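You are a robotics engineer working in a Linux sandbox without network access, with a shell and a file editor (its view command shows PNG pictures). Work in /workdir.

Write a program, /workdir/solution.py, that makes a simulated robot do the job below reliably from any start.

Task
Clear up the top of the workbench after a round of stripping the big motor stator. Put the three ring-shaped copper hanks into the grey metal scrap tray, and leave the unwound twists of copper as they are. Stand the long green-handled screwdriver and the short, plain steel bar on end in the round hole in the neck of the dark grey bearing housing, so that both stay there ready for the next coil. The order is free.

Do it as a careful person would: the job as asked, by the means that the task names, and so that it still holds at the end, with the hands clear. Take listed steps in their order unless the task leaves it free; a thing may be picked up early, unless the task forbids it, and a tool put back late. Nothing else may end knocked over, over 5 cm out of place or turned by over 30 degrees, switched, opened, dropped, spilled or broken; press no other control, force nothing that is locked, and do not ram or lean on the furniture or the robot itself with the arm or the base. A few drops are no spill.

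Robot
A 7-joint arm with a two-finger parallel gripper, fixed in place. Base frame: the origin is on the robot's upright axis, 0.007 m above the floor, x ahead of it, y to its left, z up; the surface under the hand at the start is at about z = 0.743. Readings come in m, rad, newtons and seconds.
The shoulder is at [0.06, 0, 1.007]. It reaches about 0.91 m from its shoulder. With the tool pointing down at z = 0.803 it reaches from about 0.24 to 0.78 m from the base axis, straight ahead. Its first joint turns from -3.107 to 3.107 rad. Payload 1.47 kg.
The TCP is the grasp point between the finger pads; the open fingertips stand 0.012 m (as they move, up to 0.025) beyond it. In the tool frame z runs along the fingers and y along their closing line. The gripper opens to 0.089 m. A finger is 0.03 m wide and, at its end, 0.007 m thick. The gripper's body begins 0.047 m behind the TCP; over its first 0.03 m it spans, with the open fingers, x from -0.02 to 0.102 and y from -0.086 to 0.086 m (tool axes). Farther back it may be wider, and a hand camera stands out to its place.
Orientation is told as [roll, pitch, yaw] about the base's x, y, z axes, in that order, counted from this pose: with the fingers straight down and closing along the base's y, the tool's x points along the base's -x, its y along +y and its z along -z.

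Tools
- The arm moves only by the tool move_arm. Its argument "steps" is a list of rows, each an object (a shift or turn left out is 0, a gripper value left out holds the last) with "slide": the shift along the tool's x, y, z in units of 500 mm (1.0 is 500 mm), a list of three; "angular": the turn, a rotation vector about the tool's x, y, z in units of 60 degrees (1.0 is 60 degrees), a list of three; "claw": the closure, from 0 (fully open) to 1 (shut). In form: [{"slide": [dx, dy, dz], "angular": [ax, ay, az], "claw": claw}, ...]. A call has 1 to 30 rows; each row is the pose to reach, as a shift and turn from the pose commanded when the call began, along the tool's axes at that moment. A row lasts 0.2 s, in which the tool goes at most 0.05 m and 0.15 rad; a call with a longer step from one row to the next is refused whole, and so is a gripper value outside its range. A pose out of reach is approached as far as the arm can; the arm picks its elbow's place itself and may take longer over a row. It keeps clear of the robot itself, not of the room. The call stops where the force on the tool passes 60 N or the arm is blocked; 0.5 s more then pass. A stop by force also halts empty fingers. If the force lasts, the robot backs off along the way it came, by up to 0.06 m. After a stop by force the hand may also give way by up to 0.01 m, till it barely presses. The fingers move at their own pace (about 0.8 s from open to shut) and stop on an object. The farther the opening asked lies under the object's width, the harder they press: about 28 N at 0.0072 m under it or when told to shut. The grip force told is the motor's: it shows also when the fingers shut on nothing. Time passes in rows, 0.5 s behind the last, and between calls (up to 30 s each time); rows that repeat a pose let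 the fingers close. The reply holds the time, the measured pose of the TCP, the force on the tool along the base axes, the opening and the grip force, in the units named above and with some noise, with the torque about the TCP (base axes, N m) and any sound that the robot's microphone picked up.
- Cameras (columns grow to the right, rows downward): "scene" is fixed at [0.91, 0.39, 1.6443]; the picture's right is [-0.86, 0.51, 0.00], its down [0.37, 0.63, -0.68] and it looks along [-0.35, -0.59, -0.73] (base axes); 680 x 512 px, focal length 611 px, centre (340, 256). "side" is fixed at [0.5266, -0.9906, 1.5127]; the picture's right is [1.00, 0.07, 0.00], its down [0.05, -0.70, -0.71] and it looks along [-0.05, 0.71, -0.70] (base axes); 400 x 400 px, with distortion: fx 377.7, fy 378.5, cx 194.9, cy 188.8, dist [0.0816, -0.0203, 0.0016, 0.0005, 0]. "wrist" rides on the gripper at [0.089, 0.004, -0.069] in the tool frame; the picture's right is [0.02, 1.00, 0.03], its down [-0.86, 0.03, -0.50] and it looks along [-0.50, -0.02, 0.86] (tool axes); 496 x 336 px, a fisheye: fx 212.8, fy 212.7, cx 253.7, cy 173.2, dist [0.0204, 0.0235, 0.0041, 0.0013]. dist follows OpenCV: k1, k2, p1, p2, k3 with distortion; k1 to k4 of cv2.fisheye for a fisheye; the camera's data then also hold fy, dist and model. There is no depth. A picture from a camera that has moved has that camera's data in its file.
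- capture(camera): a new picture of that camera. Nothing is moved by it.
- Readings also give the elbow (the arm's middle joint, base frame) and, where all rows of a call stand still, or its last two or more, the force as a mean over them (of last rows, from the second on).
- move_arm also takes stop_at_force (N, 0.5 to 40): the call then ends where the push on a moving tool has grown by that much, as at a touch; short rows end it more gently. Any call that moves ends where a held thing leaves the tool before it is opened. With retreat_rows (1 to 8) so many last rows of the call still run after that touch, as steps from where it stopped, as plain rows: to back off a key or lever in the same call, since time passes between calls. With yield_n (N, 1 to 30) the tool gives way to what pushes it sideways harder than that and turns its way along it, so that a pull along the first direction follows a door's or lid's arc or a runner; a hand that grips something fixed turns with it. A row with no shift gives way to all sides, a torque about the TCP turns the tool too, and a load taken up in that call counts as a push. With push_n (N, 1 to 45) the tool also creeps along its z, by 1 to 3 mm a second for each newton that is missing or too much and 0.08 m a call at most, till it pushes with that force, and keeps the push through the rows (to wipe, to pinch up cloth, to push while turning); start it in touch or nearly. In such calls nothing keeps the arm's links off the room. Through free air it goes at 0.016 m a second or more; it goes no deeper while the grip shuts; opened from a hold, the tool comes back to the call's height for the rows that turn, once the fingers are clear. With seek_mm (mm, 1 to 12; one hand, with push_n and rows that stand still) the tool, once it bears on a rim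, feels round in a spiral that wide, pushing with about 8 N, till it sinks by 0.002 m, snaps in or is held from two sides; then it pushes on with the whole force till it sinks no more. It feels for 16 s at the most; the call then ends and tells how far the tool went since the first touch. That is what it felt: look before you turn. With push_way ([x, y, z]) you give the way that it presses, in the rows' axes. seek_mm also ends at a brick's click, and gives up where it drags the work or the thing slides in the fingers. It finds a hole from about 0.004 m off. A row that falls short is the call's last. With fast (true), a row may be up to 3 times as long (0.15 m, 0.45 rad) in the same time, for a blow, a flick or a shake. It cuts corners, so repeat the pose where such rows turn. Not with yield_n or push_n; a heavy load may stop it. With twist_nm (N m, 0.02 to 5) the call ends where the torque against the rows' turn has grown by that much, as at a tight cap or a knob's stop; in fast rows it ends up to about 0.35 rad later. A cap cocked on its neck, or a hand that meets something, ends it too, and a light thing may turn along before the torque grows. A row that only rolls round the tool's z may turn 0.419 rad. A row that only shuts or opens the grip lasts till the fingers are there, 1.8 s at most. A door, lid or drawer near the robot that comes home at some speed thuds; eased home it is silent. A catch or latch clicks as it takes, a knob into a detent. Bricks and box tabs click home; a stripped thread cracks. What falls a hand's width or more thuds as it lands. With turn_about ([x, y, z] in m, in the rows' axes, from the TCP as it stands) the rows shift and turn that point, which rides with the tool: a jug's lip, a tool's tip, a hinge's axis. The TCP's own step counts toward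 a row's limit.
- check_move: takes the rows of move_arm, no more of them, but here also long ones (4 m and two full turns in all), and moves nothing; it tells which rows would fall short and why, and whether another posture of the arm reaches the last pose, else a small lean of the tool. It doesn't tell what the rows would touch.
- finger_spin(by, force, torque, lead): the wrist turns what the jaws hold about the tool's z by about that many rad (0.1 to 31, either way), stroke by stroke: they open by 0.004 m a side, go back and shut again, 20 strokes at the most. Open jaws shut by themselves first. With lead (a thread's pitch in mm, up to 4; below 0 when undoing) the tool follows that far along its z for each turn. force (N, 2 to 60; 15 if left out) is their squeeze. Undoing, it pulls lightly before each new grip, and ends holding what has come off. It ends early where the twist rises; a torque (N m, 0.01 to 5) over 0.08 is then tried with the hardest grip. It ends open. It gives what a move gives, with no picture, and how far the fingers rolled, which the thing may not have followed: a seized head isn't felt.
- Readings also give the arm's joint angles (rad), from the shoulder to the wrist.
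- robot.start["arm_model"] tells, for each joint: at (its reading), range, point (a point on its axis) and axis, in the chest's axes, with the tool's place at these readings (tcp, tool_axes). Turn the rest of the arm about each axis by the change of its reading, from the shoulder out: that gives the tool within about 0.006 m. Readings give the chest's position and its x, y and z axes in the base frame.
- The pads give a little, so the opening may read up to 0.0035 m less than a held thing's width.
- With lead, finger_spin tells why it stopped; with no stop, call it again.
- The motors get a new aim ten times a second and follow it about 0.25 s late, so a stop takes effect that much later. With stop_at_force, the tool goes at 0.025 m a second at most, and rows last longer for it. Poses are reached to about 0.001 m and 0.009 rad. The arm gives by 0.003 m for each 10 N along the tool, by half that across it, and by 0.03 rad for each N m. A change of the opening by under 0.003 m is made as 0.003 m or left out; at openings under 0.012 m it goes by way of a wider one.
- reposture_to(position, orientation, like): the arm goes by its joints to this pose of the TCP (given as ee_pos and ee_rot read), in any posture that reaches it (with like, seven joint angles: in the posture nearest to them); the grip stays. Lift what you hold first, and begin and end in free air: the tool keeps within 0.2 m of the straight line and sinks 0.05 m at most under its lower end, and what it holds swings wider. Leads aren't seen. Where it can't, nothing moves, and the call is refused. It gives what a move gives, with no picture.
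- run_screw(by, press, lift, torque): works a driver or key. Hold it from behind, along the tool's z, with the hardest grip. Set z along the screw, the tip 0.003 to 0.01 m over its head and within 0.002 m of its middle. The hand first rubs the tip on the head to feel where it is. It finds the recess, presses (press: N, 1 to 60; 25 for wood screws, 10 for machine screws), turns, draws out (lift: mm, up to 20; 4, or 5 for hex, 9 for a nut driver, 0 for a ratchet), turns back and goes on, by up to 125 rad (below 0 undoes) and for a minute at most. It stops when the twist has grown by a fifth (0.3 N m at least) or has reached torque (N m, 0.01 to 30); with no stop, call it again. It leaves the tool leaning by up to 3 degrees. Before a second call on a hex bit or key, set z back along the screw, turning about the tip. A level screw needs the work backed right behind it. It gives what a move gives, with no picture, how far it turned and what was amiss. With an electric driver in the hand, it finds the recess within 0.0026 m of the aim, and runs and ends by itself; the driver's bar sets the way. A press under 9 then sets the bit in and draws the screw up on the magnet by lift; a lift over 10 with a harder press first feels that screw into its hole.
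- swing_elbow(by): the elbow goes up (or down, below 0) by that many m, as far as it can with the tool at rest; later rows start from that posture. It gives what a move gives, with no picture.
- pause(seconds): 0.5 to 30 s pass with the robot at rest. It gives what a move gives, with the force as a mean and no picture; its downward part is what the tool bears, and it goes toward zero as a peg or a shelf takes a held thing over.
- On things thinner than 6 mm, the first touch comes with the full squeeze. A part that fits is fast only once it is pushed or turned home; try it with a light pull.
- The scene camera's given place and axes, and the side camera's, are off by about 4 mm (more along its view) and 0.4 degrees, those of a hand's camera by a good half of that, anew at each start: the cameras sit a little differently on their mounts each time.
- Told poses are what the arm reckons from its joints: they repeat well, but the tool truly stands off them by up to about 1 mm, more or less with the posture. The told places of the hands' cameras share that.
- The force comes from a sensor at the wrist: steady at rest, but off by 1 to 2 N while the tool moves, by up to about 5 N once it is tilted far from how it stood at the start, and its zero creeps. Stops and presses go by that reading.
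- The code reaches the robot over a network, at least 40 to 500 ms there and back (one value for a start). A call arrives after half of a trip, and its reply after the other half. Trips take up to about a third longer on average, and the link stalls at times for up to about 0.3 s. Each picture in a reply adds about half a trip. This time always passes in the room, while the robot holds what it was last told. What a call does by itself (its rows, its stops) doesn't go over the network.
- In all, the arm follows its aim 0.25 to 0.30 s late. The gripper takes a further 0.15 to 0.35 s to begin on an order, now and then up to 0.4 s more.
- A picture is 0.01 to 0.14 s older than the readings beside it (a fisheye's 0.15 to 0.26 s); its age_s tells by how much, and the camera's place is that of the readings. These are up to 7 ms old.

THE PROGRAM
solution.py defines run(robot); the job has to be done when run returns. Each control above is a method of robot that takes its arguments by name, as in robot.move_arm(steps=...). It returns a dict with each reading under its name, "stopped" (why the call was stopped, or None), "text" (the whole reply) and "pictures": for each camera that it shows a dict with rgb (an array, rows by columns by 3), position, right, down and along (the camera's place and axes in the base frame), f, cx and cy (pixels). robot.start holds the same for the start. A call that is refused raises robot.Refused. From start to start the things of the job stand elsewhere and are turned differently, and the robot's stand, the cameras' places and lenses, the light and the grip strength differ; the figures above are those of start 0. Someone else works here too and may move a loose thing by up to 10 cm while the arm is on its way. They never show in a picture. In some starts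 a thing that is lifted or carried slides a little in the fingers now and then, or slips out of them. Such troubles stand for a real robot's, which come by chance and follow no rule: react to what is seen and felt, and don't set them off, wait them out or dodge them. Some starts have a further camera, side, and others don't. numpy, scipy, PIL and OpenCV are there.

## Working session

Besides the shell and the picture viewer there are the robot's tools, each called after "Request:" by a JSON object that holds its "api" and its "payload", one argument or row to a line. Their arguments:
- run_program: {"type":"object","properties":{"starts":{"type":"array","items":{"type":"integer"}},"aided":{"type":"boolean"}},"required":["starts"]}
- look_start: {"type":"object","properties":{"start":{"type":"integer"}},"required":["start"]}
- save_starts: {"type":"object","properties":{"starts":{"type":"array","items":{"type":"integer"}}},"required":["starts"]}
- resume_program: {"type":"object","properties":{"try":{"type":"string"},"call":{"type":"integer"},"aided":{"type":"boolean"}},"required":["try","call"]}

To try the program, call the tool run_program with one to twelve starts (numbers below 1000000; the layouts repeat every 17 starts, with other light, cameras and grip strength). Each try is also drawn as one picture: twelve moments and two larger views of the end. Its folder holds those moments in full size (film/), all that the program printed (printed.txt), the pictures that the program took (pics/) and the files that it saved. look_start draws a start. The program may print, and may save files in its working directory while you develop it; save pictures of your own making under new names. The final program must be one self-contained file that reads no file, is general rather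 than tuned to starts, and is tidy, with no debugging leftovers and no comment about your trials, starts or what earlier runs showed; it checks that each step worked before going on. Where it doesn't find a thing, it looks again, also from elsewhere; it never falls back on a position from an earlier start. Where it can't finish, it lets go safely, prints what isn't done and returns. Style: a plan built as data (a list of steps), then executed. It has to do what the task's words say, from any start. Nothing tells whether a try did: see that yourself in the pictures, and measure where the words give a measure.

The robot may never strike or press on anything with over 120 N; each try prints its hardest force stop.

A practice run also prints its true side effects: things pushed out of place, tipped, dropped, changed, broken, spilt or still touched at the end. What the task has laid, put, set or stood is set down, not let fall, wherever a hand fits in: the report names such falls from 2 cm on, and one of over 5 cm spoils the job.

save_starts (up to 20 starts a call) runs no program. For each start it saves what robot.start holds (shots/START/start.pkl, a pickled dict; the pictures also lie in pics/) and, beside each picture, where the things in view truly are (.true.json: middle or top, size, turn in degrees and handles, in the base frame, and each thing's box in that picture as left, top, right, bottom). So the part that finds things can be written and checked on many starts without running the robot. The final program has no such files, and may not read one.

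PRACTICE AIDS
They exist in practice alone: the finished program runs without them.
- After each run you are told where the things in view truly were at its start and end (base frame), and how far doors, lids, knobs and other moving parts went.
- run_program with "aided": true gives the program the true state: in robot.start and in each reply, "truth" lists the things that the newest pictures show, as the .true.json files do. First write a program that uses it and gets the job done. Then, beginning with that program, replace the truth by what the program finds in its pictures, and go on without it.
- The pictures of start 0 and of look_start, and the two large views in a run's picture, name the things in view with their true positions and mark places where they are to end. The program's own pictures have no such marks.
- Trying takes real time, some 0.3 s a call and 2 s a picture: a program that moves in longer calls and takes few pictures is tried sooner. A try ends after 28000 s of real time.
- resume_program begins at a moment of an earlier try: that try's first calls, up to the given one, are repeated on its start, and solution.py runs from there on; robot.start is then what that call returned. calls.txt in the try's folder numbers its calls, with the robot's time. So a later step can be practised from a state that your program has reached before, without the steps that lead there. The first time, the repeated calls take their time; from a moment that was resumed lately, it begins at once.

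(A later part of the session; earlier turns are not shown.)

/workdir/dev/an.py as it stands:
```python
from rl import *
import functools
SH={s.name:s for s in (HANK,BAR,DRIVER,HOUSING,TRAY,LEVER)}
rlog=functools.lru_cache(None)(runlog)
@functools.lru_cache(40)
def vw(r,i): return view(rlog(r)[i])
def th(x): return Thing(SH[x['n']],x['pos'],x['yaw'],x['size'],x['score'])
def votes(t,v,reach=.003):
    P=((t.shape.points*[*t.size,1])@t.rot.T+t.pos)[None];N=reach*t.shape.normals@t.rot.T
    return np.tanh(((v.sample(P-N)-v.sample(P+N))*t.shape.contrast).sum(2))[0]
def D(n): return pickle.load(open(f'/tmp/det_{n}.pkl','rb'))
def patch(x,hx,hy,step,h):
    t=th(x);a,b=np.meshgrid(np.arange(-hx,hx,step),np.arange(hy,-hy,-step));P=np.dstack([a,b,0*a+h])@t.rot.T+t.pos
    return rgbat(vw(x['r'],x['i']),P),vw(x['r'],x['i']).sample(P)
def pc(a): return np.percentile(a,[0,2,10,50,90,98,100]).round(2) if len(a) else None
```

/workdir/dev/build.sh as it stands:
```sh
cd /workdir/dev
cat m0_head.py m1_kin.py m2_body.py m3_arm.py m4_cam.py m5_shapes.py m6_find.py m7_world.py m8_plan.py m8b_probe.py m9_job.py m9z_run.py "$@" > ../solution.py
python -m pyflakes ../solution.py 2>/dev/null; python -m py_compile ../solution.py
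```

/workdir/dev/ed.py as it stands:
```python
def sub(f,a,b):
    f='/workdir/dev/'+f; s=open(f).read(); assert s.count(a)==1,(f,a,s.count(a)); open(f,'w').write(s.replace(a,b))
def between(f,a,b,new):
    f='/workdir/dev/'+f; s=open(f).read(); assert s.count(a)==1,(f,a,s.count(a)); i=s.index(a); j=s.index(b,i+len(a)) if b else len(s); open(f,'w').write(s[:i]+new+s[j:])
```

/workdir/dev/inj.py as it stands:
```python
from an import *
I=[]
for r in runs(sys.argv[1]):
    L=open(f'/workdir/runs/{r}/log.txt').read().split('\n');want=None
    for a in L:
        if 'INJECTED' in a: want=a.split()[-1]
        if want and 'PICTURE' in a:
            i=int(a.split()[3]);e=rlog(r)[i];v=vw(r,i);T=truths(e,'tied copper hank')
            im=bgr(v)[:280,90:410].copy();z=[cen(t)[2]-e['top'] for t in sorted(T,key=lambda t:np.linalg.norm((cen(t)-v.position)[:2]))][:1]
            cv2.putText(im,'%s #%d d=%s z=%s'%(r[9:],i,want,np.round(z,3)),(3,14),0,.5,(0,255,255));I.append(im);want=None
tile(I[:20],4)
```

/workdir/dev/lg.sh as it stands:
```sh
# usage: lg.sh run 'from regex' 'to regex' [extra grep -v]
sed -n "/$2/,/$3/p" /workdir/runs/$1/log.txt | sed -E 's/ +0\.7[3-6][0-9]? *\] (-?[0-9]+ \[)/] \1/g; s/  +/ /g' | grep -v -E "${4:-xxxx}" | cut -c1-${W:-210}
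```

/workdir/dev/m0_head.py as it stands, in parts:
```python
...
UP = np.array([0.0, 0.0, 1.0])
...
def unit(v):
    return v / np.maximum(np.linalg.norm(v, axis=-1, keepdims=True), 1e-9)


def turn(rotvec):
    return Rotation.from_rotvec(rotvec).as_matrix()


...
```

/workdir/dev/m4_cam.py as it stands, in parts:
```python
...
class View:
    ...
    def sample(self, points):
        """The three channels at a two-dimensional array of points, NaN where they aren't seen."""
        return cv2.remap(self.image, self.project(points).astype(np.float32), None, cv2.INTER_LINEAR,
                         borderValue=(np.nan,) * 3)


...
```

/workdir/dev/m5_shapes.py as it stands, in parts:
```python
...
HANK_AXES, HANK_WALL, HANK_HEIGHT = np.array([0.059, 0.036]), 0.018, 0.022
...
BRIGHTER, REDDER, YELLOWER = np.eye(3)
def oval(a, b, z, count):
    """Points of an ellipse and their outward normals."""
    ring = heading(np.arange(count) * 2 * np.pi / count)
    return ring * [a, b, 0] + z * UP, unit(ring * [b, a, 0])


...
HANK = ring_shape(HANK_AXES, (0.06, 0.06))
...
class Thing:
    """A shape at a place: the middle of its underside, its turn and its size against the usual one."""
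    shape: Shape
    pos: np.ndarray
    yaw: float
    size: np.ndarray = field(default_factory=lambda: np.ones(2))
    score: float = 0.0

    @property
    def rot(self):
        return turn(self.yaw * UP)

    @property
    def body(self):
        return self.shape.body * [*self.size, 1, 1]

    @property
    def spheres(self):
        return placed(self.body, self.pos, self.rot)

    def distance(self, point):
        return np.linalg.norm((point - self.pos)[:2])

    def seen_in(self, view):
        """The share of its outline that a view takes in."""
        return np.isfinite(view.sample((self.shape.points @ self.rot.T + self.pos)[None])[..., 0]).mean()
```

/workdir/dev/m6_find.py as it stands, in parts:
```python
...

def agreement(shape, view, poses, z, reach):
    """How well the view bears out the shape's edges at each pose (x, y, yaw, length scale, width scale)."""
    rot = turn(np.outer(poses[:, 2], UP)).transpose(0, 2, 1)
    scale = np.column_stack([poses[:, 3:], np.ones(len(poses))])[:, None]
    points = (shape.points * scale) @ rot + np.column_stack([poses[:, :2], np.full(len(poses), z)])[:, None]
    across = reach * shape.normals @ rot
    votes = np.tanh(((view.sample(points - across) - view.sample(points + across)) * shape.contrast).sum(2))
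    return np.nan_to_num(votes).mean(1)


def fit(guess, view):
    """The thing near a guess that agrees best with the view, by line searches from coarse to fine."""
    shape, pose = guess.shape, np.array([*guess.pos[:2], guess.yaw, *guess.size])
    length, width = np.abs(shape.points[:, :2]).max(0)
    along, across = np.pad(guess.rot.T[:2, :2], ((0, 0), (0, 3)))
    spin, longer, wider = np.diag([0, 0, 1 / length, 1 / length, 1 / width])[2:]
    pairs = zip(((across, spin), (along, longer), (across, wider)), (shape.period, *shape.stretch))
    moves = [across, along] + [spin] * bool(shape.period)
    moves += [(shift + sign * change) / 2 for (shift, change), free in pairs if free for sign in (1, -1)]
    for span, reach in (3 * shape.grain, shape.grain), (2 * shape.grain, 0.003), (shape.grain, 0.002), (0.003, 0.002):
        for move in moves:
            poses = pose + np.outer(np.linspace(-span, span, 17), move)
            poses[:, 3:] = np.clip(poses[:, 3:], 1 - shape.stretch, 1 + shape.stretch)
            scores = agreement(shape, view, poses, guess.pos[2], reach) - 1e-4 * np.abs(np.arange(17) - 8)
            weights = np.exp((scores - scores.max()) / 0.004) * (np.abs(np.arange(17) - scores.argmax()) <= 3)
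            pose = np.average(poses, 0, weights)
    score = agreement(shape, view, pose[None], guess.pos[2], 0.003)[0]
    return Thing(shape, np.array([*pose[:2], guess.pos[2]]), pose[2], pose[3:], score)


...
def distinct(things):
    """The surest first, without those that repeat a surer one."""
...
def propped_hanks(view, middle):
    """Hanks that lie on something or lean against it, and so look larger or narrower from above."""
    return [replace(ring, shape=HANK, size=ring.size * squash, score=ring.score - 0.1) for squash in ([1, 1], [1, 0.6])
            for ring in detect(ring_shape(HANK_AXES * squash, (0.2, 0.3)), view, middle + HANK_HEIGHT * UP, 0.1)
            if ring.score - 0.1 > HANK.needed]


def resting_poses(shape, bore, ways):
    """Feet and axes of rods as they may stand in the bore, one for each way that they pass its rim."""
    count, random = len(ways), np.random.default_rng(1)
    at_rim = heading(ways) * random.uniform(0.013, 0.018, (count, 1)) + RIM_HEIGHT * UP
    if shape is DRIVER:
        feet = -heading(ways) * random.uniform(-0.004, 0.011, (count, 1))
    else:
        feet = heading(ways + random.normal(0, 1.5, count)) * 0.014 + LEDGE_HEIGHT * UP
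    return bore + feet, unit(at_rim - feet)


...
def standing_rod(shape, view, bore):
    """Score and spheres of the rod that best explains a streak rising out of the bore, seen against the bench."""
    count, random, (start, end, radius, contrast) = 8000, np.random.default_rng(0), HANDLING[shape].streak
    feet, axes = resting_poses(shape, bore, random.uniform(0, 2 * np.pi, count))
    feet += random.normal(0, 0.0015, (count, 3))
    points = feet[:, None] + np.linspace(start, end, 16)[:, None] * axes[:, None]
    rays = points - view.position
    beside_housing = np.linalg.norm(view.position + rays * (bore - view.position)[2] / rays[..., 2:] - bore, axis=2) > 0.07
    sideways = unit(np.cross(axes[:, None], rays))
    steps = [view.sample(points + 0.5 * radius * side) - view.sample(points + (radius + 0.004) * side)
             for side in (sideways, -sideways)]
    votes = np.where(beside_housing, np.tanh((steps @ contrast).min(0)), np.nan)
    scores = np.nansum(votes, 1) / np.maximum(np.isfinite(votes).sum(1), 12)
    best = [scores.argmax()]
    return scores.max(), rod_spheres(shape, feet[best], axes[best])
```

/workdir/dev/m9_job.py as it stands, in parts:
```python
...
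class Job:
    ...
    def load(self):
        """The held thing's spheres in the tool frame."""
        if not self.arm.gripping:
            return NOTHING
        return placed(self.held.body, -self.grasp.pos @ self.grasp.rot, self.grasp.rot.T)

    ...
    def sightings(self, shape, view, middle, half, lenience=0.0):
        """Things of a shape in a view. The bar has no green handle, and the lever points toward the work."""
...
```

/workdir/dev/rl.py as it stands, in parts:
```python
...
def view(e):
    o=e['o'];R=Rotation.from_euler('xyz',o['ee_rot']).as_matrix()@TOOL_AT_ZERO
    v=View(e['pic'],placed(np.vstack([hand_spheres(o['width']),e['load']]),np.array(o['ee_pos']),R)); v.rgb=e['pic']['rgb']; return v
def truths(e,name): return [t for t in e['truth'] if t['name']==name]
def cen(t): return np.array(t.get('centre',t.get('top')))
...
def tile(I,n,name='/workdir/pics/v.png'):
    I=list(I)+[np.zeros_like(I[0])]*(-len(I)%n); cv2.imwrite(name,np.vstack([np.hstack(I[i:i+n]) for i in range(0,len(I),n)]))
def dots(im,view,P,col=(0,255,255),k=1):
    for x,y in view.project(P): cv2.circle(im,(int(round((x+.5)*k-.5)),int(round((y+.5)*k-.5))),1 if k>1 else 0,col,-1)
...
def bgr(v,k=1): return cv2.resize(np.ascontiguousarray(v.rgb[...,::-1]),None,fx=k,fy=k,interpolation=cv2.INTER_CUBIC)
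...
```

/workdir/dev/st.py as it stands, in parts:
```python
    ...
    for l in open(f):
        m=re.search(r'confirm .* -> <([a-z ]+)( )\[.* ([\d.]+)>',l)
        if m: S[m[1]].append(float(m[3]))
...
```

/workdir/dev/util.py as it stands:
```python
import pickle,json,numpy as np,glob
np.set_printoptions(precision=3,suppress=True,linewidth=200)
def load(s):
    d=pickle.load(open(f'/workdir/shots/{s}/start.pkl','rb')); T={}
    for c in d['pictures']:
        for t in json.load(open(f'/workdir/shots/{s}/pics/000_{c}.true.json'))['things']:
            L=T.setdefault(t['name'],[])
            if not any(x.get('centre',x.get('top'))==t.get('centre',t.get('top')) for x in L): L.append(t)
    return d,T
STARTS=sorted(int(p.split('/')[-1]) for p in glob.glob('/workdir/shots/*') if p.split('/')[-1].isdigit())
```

```bash
cd /workdir/dev; python inj.py '027*'; W=150 sh lg.sh 027_start26 'STEP 2 of' 'END' 'PICTURE|sightings|open_to 0.054|raise' | sed -E 's/ q \[.*//; s/confirm .* -> /confirm -> /' | sed -n '8,60p'; W=200 sh lg.sh 027_start26 'STEP the press' 'END' 'PICTURE' | sed -E 's/ q \[.*//' | head -12
```

```text
 220.3 22.5 !! INJECTED 11 24 [0.499 0.304 0.865] 0.019
 221.9 22.5 open_to 0.07 0.0697 [0.0, 0.1, 0.1] 
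 223.8 22.5 open_to 0 0.0 [0.3, 0.0, 0.2] 
 229.4 22.5 travel [0.475 0.361 0.922] z [ 0.193 -0.135 -0.972]
 230.5 22.9 confirm -> <hank [0.539 0.339 0.779] 141 [1.052 1.069] 0.76>
 235.3 23.5 travel [0.559 0.289 0.868] z [-0.182 0.142 -0.973]
 236.4 23.5 take [<hank [0.539 0.339 0.779] 141 [1.052 1.069] 0.76> .] RAISED Trouble("the hank isn't where it was")
 238.8 23.6 travel [0.473 0.335 0.945] z [ 0.225 0.016 -0.974]
 240.0 24.0 confirm -> <hank [0.54 0.338 0.779] 139 [1.079 1.104] 0.80>
 244.4 24.6 travel [0.558 0.287 0.864] z [-0.196 0.031 -0.98 ]
 247.5 24.7 lower [0.0600 0.0160 3] -> 0.0508
 250.4 24.7 take [<hank [0.54 0.338 0.779] 139 [1.079 1.104] 0.80> .] RAISED Trouble("the fingers didn't close on the hank")
 252.5 24.7 travel [0.473 0.334 0.945] z [ 0.225 0.015 -0.974]
 253.7 25.2 confirm -> <hank [0.541 0.341 0.779] 137 [1.071 1.095] 0.83>
 258.1 25.8 travel [0.511 0.394 0.868] z [-0.166 -0.16 -0.973]
 262.7 25.9 lower [0.0600 0.0160 3] -> 0.0218
 265.3 25.9 open_to 0 0.0 [0.2, 0.0, 0.2] 
 268.5 25.9 take [<hank [0.541 0.341 0.779] 137 [1.071 1.095] 0.83> .] RAISED Trouble("the fingers didn't close on the hank")
 271.3 25.9 travel [0.485 0.376 0.945] z [ 0.186 -0.118 -0.975]
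 272.4 26.3 confirm -> <hank [0.54 0.34 0.779] 139 [1.068 1.095] 0.82>
 279.2 26.9 travel [0.594 0.31 0.864] z [ 0.025 0.197 -0.98 ]
 281.8 27.0 lower [0.0600 0.0160 3] -> 0.0596
 284.7 27.0 take [<hank [0.54 0.34 0.779] 139 [1.068 1.095] 0.82> .] RAISED Trouble("the fingers didn't close on the hank")
 286.6 27.0 travel [0.52 0.276 0.945] z [ 0.073 0.213 -0.974]
 287.8 27.4 confirm -> <hank [0.552 0.342 0.779] 138 [1.082 1.072] 0.82>
 294.1 28.1 travel [0.539 0.392 0.864] z [-0.195 0.036 -0.98 ]
 301.2 28.1 lower [0.0600 0.0160 3] -> 0.0027
 304.2 28.1 open_to 0 0.0273 [1.4, 0.7, 0.2] 
 306.5 28.1 take [<hank [0.552 0.342 0.779] 138 [1.082 1.072] 0.82> .] -> None
 315.8 28.3 travel [0.502 0.538 0.856] z [ 0.17 -0.102 -0.98 ]
 317.6 28.3 lower [0.0680 0.0120 4] -> 0.0539
 322.1 28.3 lower [0.0680 0.0120 4] -> 0.0507
 326.3 28.3 lower [0.0680 0.0120 4] -> 0.0493
 330.7 28.3 lower [0.0680 0.0120 4] -> 0.0475
 341.1 28.4 travel [0.539 0.392 0.867] z [-0.195 0.036 -0.98 ]
 343.1 28.4 lower [0.0820 0.0300 4] -> 0.0673
 347.7 28.4 put_back [] -> None
 347.7 28.4 ==== END False
 32.0 3.6 ==== STEP the press lever found
 32.0 4.0 sightings [press lever . [0.602 0.367 0.757] 0.5000] -> []
 32.0 4.3 sightings [press lever . [0.602 0.367 0.757] 0.5000] -> []
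 32.0 4.5 sightings [press lever . [0.602 0.367 0.757] 0.5000] -> []
 32.0 4.9 sightings [press lever . [0.602 0.367 0.757] 0.5000] -> []
 36.3 5.2 sightings [press lever . [0.602 0.367 0.757] 0.5000] -> [<press lever [0.772 0.147] 51 [0.96 1. ] 0.69> <press lever [0.802 0.012] 45 [0.978 1. ] 0.65> <press lever [ 0.747 -0.044] 62 [0.964
 36.3 5.5 sightings [press lever . [0.602 0.367 0.757] 0.5000] -> []
 40.5 5.6 travel [0.678 0.125 1.051] z [ 0.405 0.092 -0.91 ]
 41.6 5.8 sightings [press lever . [0.772 0.147 0.757] 0.1500] -> []
 41.6 5.8 confirm [<press lever [0.772 0.147] 51 [0.96 1. ] 0.69> . [[0.725 0.138 1.148]]] -> None
 45.8 5.8 travel [0.736 0.073 1.119] z [ 0.273 -0.208 -0.939]
 46.9 6.0 sightings [press lever . [0.802 0.012 0.757] 0.1500] -> []
```

View /workdir/pics/v.png

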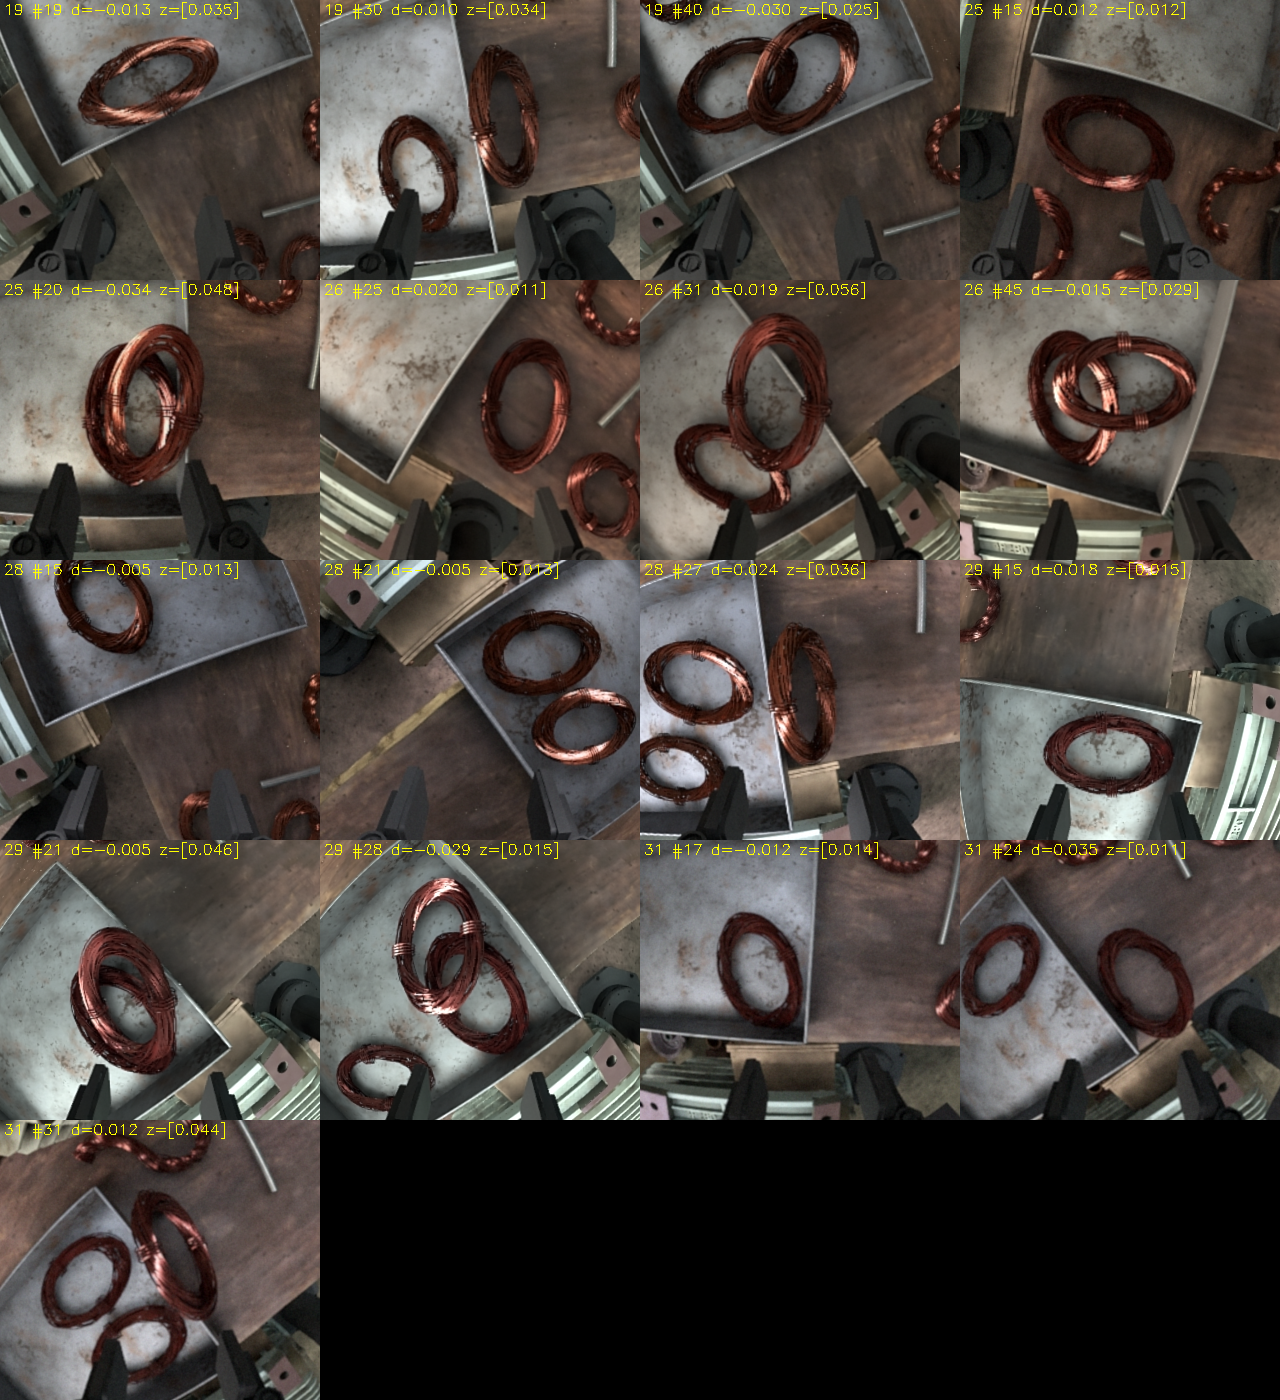

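```bash
cd /workdir/dev; W=230 sh lg.sh 027_start26 'STEP the bench' 'END' 'PICTURE' | sed -E 's/ q \[.*//' | head -16; for r in 027_start19 027_start31; do W=230 sh lg.sh $r 'STEP the bench' 'END' 'PICTURE|sightings|open|raise' | sed -E 's/ q \[.*//'; done; cat data.py | head -30; ls ../shots/26/pics
```

```text
 0.0 0.4 ==== STEP the bench found
 0.0 0.9 sightings [hank . [ 0.36 -0. 1.007] 0.8000] -> [<hank [0.522 0.077] 69 [0.979 0.995] 0.66>]
 0.0 1.3 sightings [hank . [ 0.36 -0. 1.007] 0.8000] -> [<hank [0.557 0.242] 4 [1.056 1.052] 0.78>]
 0.0 1.7 sightings [hank . [ 0.36 -0. 1.007] 0.8000] -> [<hank [0.576 0.705] 173 [0.992 1.06 ] 0.59> <hank [0.628 0.029] 95 [0.941 1.058] 0.59>]
 3.1 1.7 open_to 0.014 0.014 [0.0, 0.0, 0.0] 
 4.1 1.7 raise_elbow [] -> None
 10.5 1.8 travel [0.4 0.424 1.086] z [ 0.56 -0.142 -0.817]
 11.7 1.8 sightings [bearing housing . [0.602 0.367 0.75 ] 0.4000] -> []
 11.7 2.3 sightings [screwdriver . [0.602 0.367 0.75 ] 0.4000] -> []
 11.7 2.5 sightings [steel bar . [0.602 0.367 0.75 ] 0.4000] -> [<steel bar [0.679 0.125] 165 [1.029 1. ] 0.90>]
 11.7 2.6 sightings [hank . [0.602 0.367 0.75 ] 0.4000] -> [<hank [0.557 0.24] 4 [1.038 1.037] 0.87> <hank [0.633 0.033] 93 [1.059 1.058] 0.76> <hank [0.521 0.083] 74 [1.042 1.057] 0.73>]
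 15.4 2.6 travel [0.507 0.287 0.915] z [ 0.171 -0.162 -0.972]
 16.6 2.8 sightings [hank . [0.557 0.24 0.75 ] 0.1500] -> [<hank [0.554 0.242] 6 [1.035 1.06 ] 0.93> <hank [0.522 0.089] 82 [0.952 1.019] 0.68>]
 16.6 3.1 sightings [hank . [0.521 0.083 0.75 ] 0.1200] -> [<hank [0.522 0.089] 82 [0.949 1.023] 0.68>]
 16.6 3.1 confirm [<hank [0.557 0.24] 4 [1.038 1.037] 0.87> . [[0.555 0.241 1.001]]] -> <hank [0.554 0.242] 6 [1.035 1.06 ] 0.93>
 19.2 3.1 travel [0.554 0.242 0.836] z [ 0. 0. -1.]
 0.0 0.4 ==== STEP the bench found
 8.3 1.7 travel [ 0.614 -0.33 1.038] z [-0.095 -0.291 -0.952]
 14.5 2.5 travel [ 0.64 -0.235 0.909] z [ 0.145 -0.266 -0.953]
 16.0 3.0 confirm [<hank [ 0.669 -0.297] 112 [0.941 0.959] 0.77> . [[ 0.667 -0.298 1.001]]] -> <hank [ 0.674 -0.296] 110 [0.946 0.962] 0.89>
 19.9 3.0 travel [ 0.674 -0.296 0.836] z [ 0. 0. -1.]
 33.0 3.1 travel [ 0.662 -0.245 0.915] z [ 0.117 -0.199 -0.973]
 34.5 3.4 confirm [<hank [ 0.674 -0.296] 110 [0.946 0.962] 0.89> . [[ 0.633 -0.321 0.996]]] -> <hank [ 0.677 -0.325] 111 [0.943 0.953] 0.92>
 40.7 3.5 travel [ 0.614 -0.33 1.038] z [-0.095 -0.291 -0.952]
 46.5 4.3 travel [ 0.649 -0.262 0.908] z [ 0.128 -0.285 -0.95 ]
 48.1 4.8 confirm [<hank [ 0.675 -0.327] 112 [0.941 0.969] 0.89> . [[ 0.675 -0.325 1.001]]] -> <hank [ 0.679 -0.325] 114 [0.943 0.956] 0.92>
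 51.9 4.8 travel [ 0.679 -0.325 0.836] z [ 0. 0. -1.]
 68.1 5.0 travel [ 0.653 -0.261 0.908] z [ 0.13 -0.285 -0.95 ]
 69.6 5.3 confirm [<hank [ 0.679 -0.325] 114 [0.943 0.956] 0.92> . [[ 0.679 -0.323 1.001]]] -> <hank [ 0.679 -0.325] 112 [0.941 0.961] 0.88>
 69.6 5.3 ==== END True
 0.0 0.4 ==== STEP the bench found
 6.7 1.7 travel [0.293 0.495 1.042] z [-0.198 0.137 -0.971]
 11.1 2.6 travel [0.283 0.445 0.913] z [-0.196 0.14 -0.971]
 12.2 3.1 confirm [<hank [0.225 0.483] 152 [1.057 1.057] 0.93> . [[0.227 0.481 1.001]]] -> <hank [0.224 0.484] 148 [1.06 1.06] 0.96>
 15.3 3.2 travel [0.224 0.484 0.836] z [ 0. 0. -1.]
 21.3 3.3 travel [0.29 0.494 1.043] z [-0.189 0.138 -0.972]
 25.5 4.1 travel [0.308 0.424 0.913] z [-0.187 0.152 -0.971]
 26.6 4.8 confirm [<hank [0.252 0.466] 152 [1.056 1.057] 0.91> . [[0.254 0.464 1.001]]] -> <hank [0.25 0.468] 149 [1.06 1.06] 0.94>
 29.8 4.8 travel [0.25 0.468 0.836] z [ 0. 0. -1.]
 41.7 4.9 travel [0.303 0.428 0.914] z [-0.173 0.144 -0.974]
 42.8 5.5 confirm [<hank [0.25 0.468] 149 [1.06 1.06] 0.94> . [[0.248 0.467 1.001]]] -> <hank [0.25 0.468] 149 [1.059 1.06 ] 0.94>
 42.8 5.5 ==== END True
from util import *
import os
for f in sorted(glob.glob('/workdir/dev/m[0-6]_*.py')): exec(compile(open(f).read(),f,'exec'))
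def mkview(cam,pic,o):
    R=Rotation.from_euler('xyz',o['ee_rot']).as_matrix()@TOOL_AT_ZERO
    v=View(pic,placed(hand_spheres(o['width']),np.array(o['ee_pos']),R)); v.rgb=pic['rgb']; v.cam=cam; return v
def frame(T):
    a=np.radians(T['steel bar'][0]['yaw']+103.6);u=heading(a);v=heading(a-np.pi/2);o=np.array(T['flat screwdriver'][0]['centre'])-u*.147-v*.103;o[2]=T['steel bar'][0]['foot_top_z'][0]
    return o,u,v
def survey(s):
    L=pickle.load(open(glob.glob(f'/workdir/runs/0[12][90]_start{s}/log.pkl')[0],'rb'));T={}
    for e in L:
        for t in e['truth']:
            Q=T.setdefault(t['name'],[])
            if not any(np.allclose(x.get('centre',x.get('top')),t.get('centre',t.get('top')),atol=.005) for x in Q): Q.append(t)
    return [mkview(e['cam'],e['pic'],e['o']) for e in L],T
def startviews(s):
    d,T=load(s); return [mkview(c,p,d) for c,p in d['pictures'].items()],T
SURV=sorted(int(p.split('start')[-1]) for p in glob.glob('/workdir/runs/0[12][90]_start*') if not '010_' in p)
def rgbat(v,P): return cv2.remap(np.ascontiguousarray(v.rgb[...,::-1]),v.project(P).astype(np.float32),None,cv2.INTER_LINEAR)
def gray(x,lo,hi): return cv2.cvtColor((np.clip(np.nan_to_num((x-lo)/(hi-lo)),0,1)*255).astype(np.uint8),cv2.COLOR_GRAY2BGR)
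def heat(x,lo,hi): return cv2.applyColorMap(gray(x,lo,hi),cv2.COLORMAP_TURBO)*np.isfinite(x)[...,None].astype(np.uint8)
def tile(I,n,name='/workdir/pics/v.png'):
    I=list(I)+[np.zeros_like(I[0])]*(-len(I)%n); cv2.imwrite(name,np.vstack([np.hstack(I[i:i+n]) for i in range(0,len(I),n)]))
def benchgrid(T,h=0.01,step=.003,U=(-.1,.95),V=(-.18,.32)):
    o,u,v=frame(T);a,b=np.meshgrid(np.arange(U[1],U[0],-step),np.arange(V[1],V[0],-step));return o+a[...,None]*u+b[...,None]*v+UP*h
def draw(im,view,thing,col=(0,255,255)):
    P=(thing.shape.points*[*thing.size,1])@thing.rot.T+thing.pos
    for x,y in view.project(P): cv2.circle(im,(int(round(x)),int(round(y))),1,col,-1)
def bgr(v): return np.ascontiguousarray(v.rgb[...,::-1])
000_scene.json
000_scene.png
000_scene.true.json
000_side.json
000_side.png
000_side.true.json
000_wrist.json
000_wrist.png
000_wrist.true.json
```

```bash
cd /workdir/dev; python - <<'E'
import cv2,glob,numpy as np
I=[cv2.imread(f) for f in sorted(glob.glob('/workdir/shots/26/pics/*.png'))]
cv2.imwrite('/workdir/pics/v.png',np.hstack([cv2.resize(i,(int(i.shape[1]*400/i.shape[0]),400)) for i in I]))
E
```

```text
(no output)
```

View /workdir/pics/v.png

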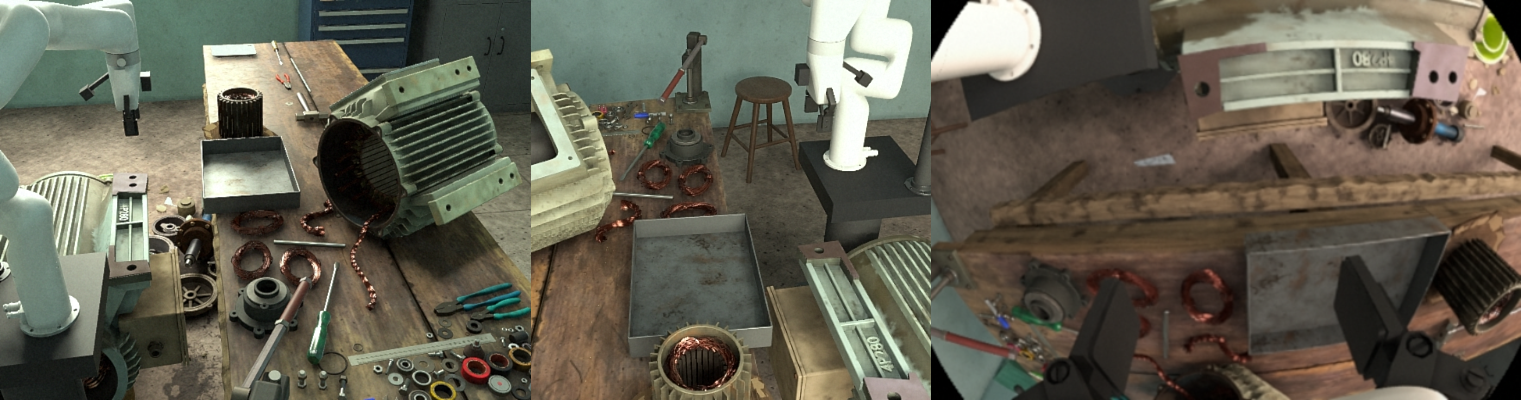

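```bash
cd /workdir/dev; python - <<'E'
from ed import *
# --- tilted things
sub('m5_shapes.py','''    score: float = 0.0

    @property
    def rot(self):
        return turn(self.yaw * UP)
''','''    score: float = 0.0
    tilt: np.ndarray = field(default_factory=lambda: np.eye(3))

    @property
    def rot(self):
        return self.tilt @ turn(self.yaw * UP)
''')
between('m6_find.py','def agreement(','def fit(','''def agreement(thing, view, poses, reach):
    """How well the view bears out the thing's edges at each pose (x, y, yaw, length scale, width scale)."""
    shape, rot = thing.shape, (thing.tilt @ turn(np.outer(poses[:, 2], UP))).transpose(0, 2, 1)
    scale = np.column_stack([poses[:, 3:], np.ones(len(poses))])[:, None]
    points = (shape.points * scale) @ rot + np.column_stack([poses[:, :2], np.full(len(poses), thing.pos[2])])[:, None]
    across = reach * shape.normals @ rot
    votes = np.tanh(((view.sample(points - across) - view.sample(points + across)) * shape.contrast).sum(2))
    return np.nan_to_num(votes).mean(1)


''')
sub('m6_find.py','agreement(shape, view, poses, guess.pos[2], reach)','agreement(guess, view, poses, reach)')
sub('m6_find.py','''    score = agreement(shape, view, pose[None], guess.pos[2], 0.003)[0]
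    return Thing(shape, np.array([*pose[:2], guess.pos[2]]), pose[2], pose[3:], score)''','''    score = agreement(guess, view, pose[None], 0.003)[0]
    return replace(guess, pos=np.array([*pose[:2], guess.pos[2]]), yaw=pose[2], size=pose[3:], score=score)''')
sub('m6_find.py','def resting_poses(','''def tube_votes(view, points, tangents, radius, contrast):
    """How well a view bears out either flank of a round tube through the points; NaN where it isn't seen."""
    sideways = unit(np.cross(tangents, points - view.position))
    return np.tanh([(view.sample(points + 0.5 * radius * side) - view.sample(points + (radius + 0.004) * side)) @ contrast
                    for side in (sideways, -sideways)])


def hank_in_space(guess, views):
    """A propped hank with its height and tilt, from views of several sides."""
    random, (line, normals) = np.random.default_rng(0), oval(*HANK_AXES, HANK_HEIGHT / 2, 32)
    poses = np.r_[guess.pos, 0, 0, 0, 1][None]
    for spread in np.geomspace(0.025, 0.0007, 16):
        poses = random.choice(poses, 1500) + spread * random.normal(size=(1500, 7)) * [0.5, 0.5, 1, 25, 25, 8, 4]
        poses[:, 6] = np.clip(poses[:, 6], 0.93, 1.07)
        rot = (turn(poses[:, 3:6]) @ guess.rot).transpose(0, 2, 1)
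        points, tangents = poses[:, None, :3] + poses[:, None, 6:] * line @ rot, np.cross(UP, normals) @ rot
        scores = np.nan_to_num([tube_votes(view, points, tangents, HANK_WALL / 2, 7 * REDDER) for view in views])
        poses = poses[np.argsort(-scores.mean((0, 1, 3)))[:25]]
    best = poses.mean(0)
    return replace(guess, pos=best[:3], tilt=turn(best[3:6]), size=np.full(2, best[6]))


def main_cluster(hanks):
    """Those of some would-be hanks that lie together where the evidence is strongest."""
    clusters = [[other for other in hanks if other.distance(hank.pos) < 0.25] for hank in hanks]
    return max(clusters, key=lambda cluster: sum(hank.score - 0.4 for hank in cluster), default=[])


def resting_poses(''')
between('m6_find.py','    sideways = unit(np.cross(axes[:, None], rays))','    scores = np.nansum','''    votes = np.where(beside_housing, tube_votes(view, points, axes[:, None], radius, contrast).min(0), np.nan)
''')
E
cat > cl.py <<'E'
from rl import *
import os
for d in sorted(glob.glob('/workdir/shots/*'),key=lambda p:int(os.path.basename(p))):
    if int(os.path.basename(d))<int(sys.argv[1]): continue
    s=pickle.load(open(d+'/start.pkl','rb'))
    class R: start=s
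    j=Job(R);T={tuple(np.round(t['centre'],2)) for f in glob.glob(d+'/pics/*.true.json') for t in (lambda x:x if isinstance(x,list) else x['things'])(json.load(open(f))) if t['name']=='tied copper hank'}
    T=np.array(list(T))
    F=[h for v in j.views for h in j.sightings(HANK,v,j.world.shoulder+[.3,0,0],.8,0.1)];C=main_cluster(F)
    true=lambda h:np.linalg.norm((T-h.pos)[:,:2],axis=1).min()<.035
    print(os.path.basename(d),len(j.views),'ev %.2f'%sum(h.score-.4 for h in C),'n',len(distinct(C)),'err %.3f'%np.linalg.norm((np.mean([h.pos for h in distinct(C)[:3]],0)-T.mean(0))[:2]) if C else '','false in',['%.2f'%h.score for h in C if not true(h)],'out',['%.2f'%h.score for h in F if h not in C and not true(h)])
E
python cl.py 0 | tr -d "'" | paste - - | column -t -s$'\t'
```

```text
bash: column: command not found
```

Request:
{"api": "save_starts", "payload": {
  "starts": [100,101,102,103,104,105,106,107,108,109,110,111,112,113,114,115,116,117,118,119]
}}

```text
shots/100: start.pkl, pics/000_scene.true.json, pics/000_wrist.true.json, pics/000_side.true.json
shots/101: start.pkl, pics/000_scene.true.json, pics/000_wrist.true.json, pics/000_side.true.json
shots/102: start.pkl, pics/000_scene.true.json, pics/000_wrist.true.json, pics/000_side.true.json
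shots/103: start.pkl, pics/000_scene.true.json, pics/000_wrist.true.json, pics/000_side.true.json
shots/104: start.pkl, pics/000_scene.true.json, pics/000_wrist.true.json, pics/000_side.true.json
shots/105: start.pkl, pics/000_scene.true.json, pics/000_wrist.true.json, pics/000_side.true.json
shots/106: start.pkl, pics/000_scene.true.json, pics/000_wrist.true.json, pics/000_side.true.json
shots/107: start.pkl, pics/000_scene.true.json, pics/000_wrist.true.json, pics/000_side.true.json
shots/108: start.pkl, pics/000_scene.true.json, pics/000_wrist.true.json, pics/000_side.true.json
shots/109: start.pkl, pics/000_scene.true.json, pics/000_wrist.true.json, pics/000_side.true.json
shots/110: start.pkl, pics/000_scene.true.json, pics/000_wrist.true.json, pics/000_side.true.json
shots/111: start.pkl, pics/000_scene.true.json, pics/000_wrist.true.json, pics/000_side.true.json
shots/112: start.pkl, pics/000_scene.true.json, pics/000_wrist.true.json, pics/000_side.true.json
shots/113: start.pkl, pics/000_scene.true.json, pics/000_wrist.true.json, pics/000_side.true.json
shots/114: start.pkl, pics/000_scene.true.json, pics/000_wrist.true.json, pics/000_side.true.json
shots/115: start.pkl, pics/000_scene.true.json, pics/000_wrist.true.json, pics/000_side.true.json
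shots/116: start.pkl, pics/000_scene.true.json, pics/000_wrist.true.json, pics/000_side.true.json
shots/117: start.pkl, pics/000_scene.true.json, pics/000_wrist.true.json, pics/000_side.true.json
shots/118: start.pkl, pics/000_scene.true.json, pics/000_wrist.true.json, pics/000_side.true.json
shots/119: start.pkl, pics/000_scene.true.json, pics/000_wrist.true.json, pics/000_side.true.json
```

```bash
cd /workdir/dev; python cl.py 0 | tr -d "'" | sed 's/false in \[\] //; s/out \[\]//' | paste - - -; cat > sp.py <<'E'
from an import *
I=[]
for r,ids in (('027_start26',(31,32,33)),('027_start31',(31,32,33)),('027_start19',(30,31)),('027_start28',(27,28)),('027_start19',(19,20)),('026_start31',(41,42,43))):
    e=rlog(r)[ids[0]];V=[vw(r,i) for i in ids];t=min([cen(t) for t in truths(e,'tied copper hank')],key=lambda c:-c[2])
    g=max(propped_hanks(V[0],np.array([*t[:2],e['top']])),key=lambda h:h.score-10*h.distance(t));h=hank_in_space(g,V)
    print(r,h.pos+h.rot[:,2]*.011-t,'tilt',np.degrees(np.arccos(h.rot[2,2])).round(),h.size)
    for v in V[:2]:
        im=bgr(v);dots(im,v,h.spheres[:,:3]);dots(im,v,h.spheres[:,:3]+.0007);I.append(im[:280,90:410])
tile(I,4)
E
time python sp.py
```

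```text
0 3 ev 3.18 n 3 err 0.014 	1 3 ev 3.46 n 6 err 0.051 false in [0.49] 	2 3 ev 2.35 n 3 err 0.014 
3 3 ev 3.16 n 3 err 0.007 	4 3 ev 3.67 n 3 err 0.016 	5 3 ev 2.78 n 3 err 0.003 
6 3 ev 2.65 n 3 err 0.008 	7 3 ev 3.71 n 4 err 0.005 false in [0.46] 	8 3 ev 3.41 n 3 err 0.006 
9 3 ev 3.34 n 4 err 0.005 false in [0.46] 	10 3 ev 3.32 n 3 err 0.005 	11 3 ev 1.60 n 4 err 0.008 false in [0.49] 
12 3 ev 2.25 n 4 err 0.010 false in [0.47] out [0.45]	13 3 ev 3.25 n 3 err 0.004 	14 3 ev 2.93 n 4 err 0.004 false in [0.49] out [0.47]
15 3 ev 2.52 n 3 err 0.008 	16 3 ev 4.03 n 4 err 0.002 false in [0.46] out [0.46]	17 3 ev 2.67 n 3 err 0.008 
18 3 ev 3.08 n 3 err 0.004 out [0.45, 0.45]	19 3 ev 3.17 n 3 err 0.010 	20 3 ev 2.66 n 3 err 0.007 
21 3 ev 3.27 n 6 err 0.059 out [0.52]	22 3 ev 3.53 n 3 err 0.007 out [0.51]	23 3 ev 2.34 n 3 err 0.006 
24 3 ev 3.29 n 3 err 0.003 	25 3 ev 2.67 n 3 err 0.005 out [0.46, 0.45]	26 3 ev 1.04 n 3 err 0.007 out [0.51, 0.47, 0.47, 0.59]
27 3 ev 4.04 n 3 err 0.011 	28 3 ev 2.23 n 3 err 0.002 out [0.46]	29 3 ev 2.23 n 3 err 0.006 out [0.46]
30 3 ev 2.85 n 3 err 0.003 	31 3 ev 2.62 n 3 err 0.011 	32 3 ev 3.12 n 3 err 0.014 
33 3 ev 2.79 n 3 err 0.002 out [0.46]	34 3 ev 2.88 n 4 err 0.005 false in [0.45] 	41 3 ev 2.17 n 4 err 0.006 
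58 3 ev 3.68 n 4 err 0.001 false in [0.47] out [0.55]	100 3 ev 2.81 n 4 err 0.004 false in [0.46] 	101 3 ev 3.48 n 3 err 0.003 
102 3 ev 2.50 n 3 err 0.003 	103 3 ev 2.69 n 3 err 0.012 	104 3 ev 2.64 n 3 err 0.006 
105 3 ev 3.32 n 3 err 0.004 	106 3 ev 3.54 n 3 err 0.013 	107 3 ev 2.85 n 4 err 0.009 false in [0.51] 
108 3 ev 2.49 n 3 err 0.006 	109 3 ev 3.03 n 3 err 0.005 	110 3 ev 3.31 n 3 err 0.009 
111 3 ev 2.40 n 4 err 0.006 false in [0.46] out [0.59]	112 3 ev 2.88 n 3 err 0.011 out [0.46]	113 3 ev 2.86 n 4 err 0.006 false in [0.47] 
114 3 ev 2.66 n 3 err 0.006 	115 3 ev 3.66 n 3 err 0.010 	116 3 ev 3.05 n 3 err 0.003 out [0.46]
117 3 ev 1.75 n 4 err 0.002 false in [0.47] out [0.46]	118 3 ev 2.27 n 3 err 0.011 	119 3 ev 2.20 n 3 err 0.006 out [0.53]
027_start26 [ 0.     0.001 -0.001] tilt 28.0 [1.035 1.035]
027_start31 [-0.001 -0.002  0.008] tilt 47.0 [0.931 0.931]
027_start19 [ 0.001 -0.004  0.001] tilt 40.0 [0.93 0.93]
027_start28 [-0.002  0.001  0.002] tilt 48.0 [0.932 0.932]
027_start19 [ 0.002  0.001 -0.   ] tilt 41.0 [0.97 0.97]
026_start31 [0.002 0.    0.005] tilt 28.0 [1.037 1.037]
real	0m5.037s
user	0m4.637s
sys	0m0.560s
```

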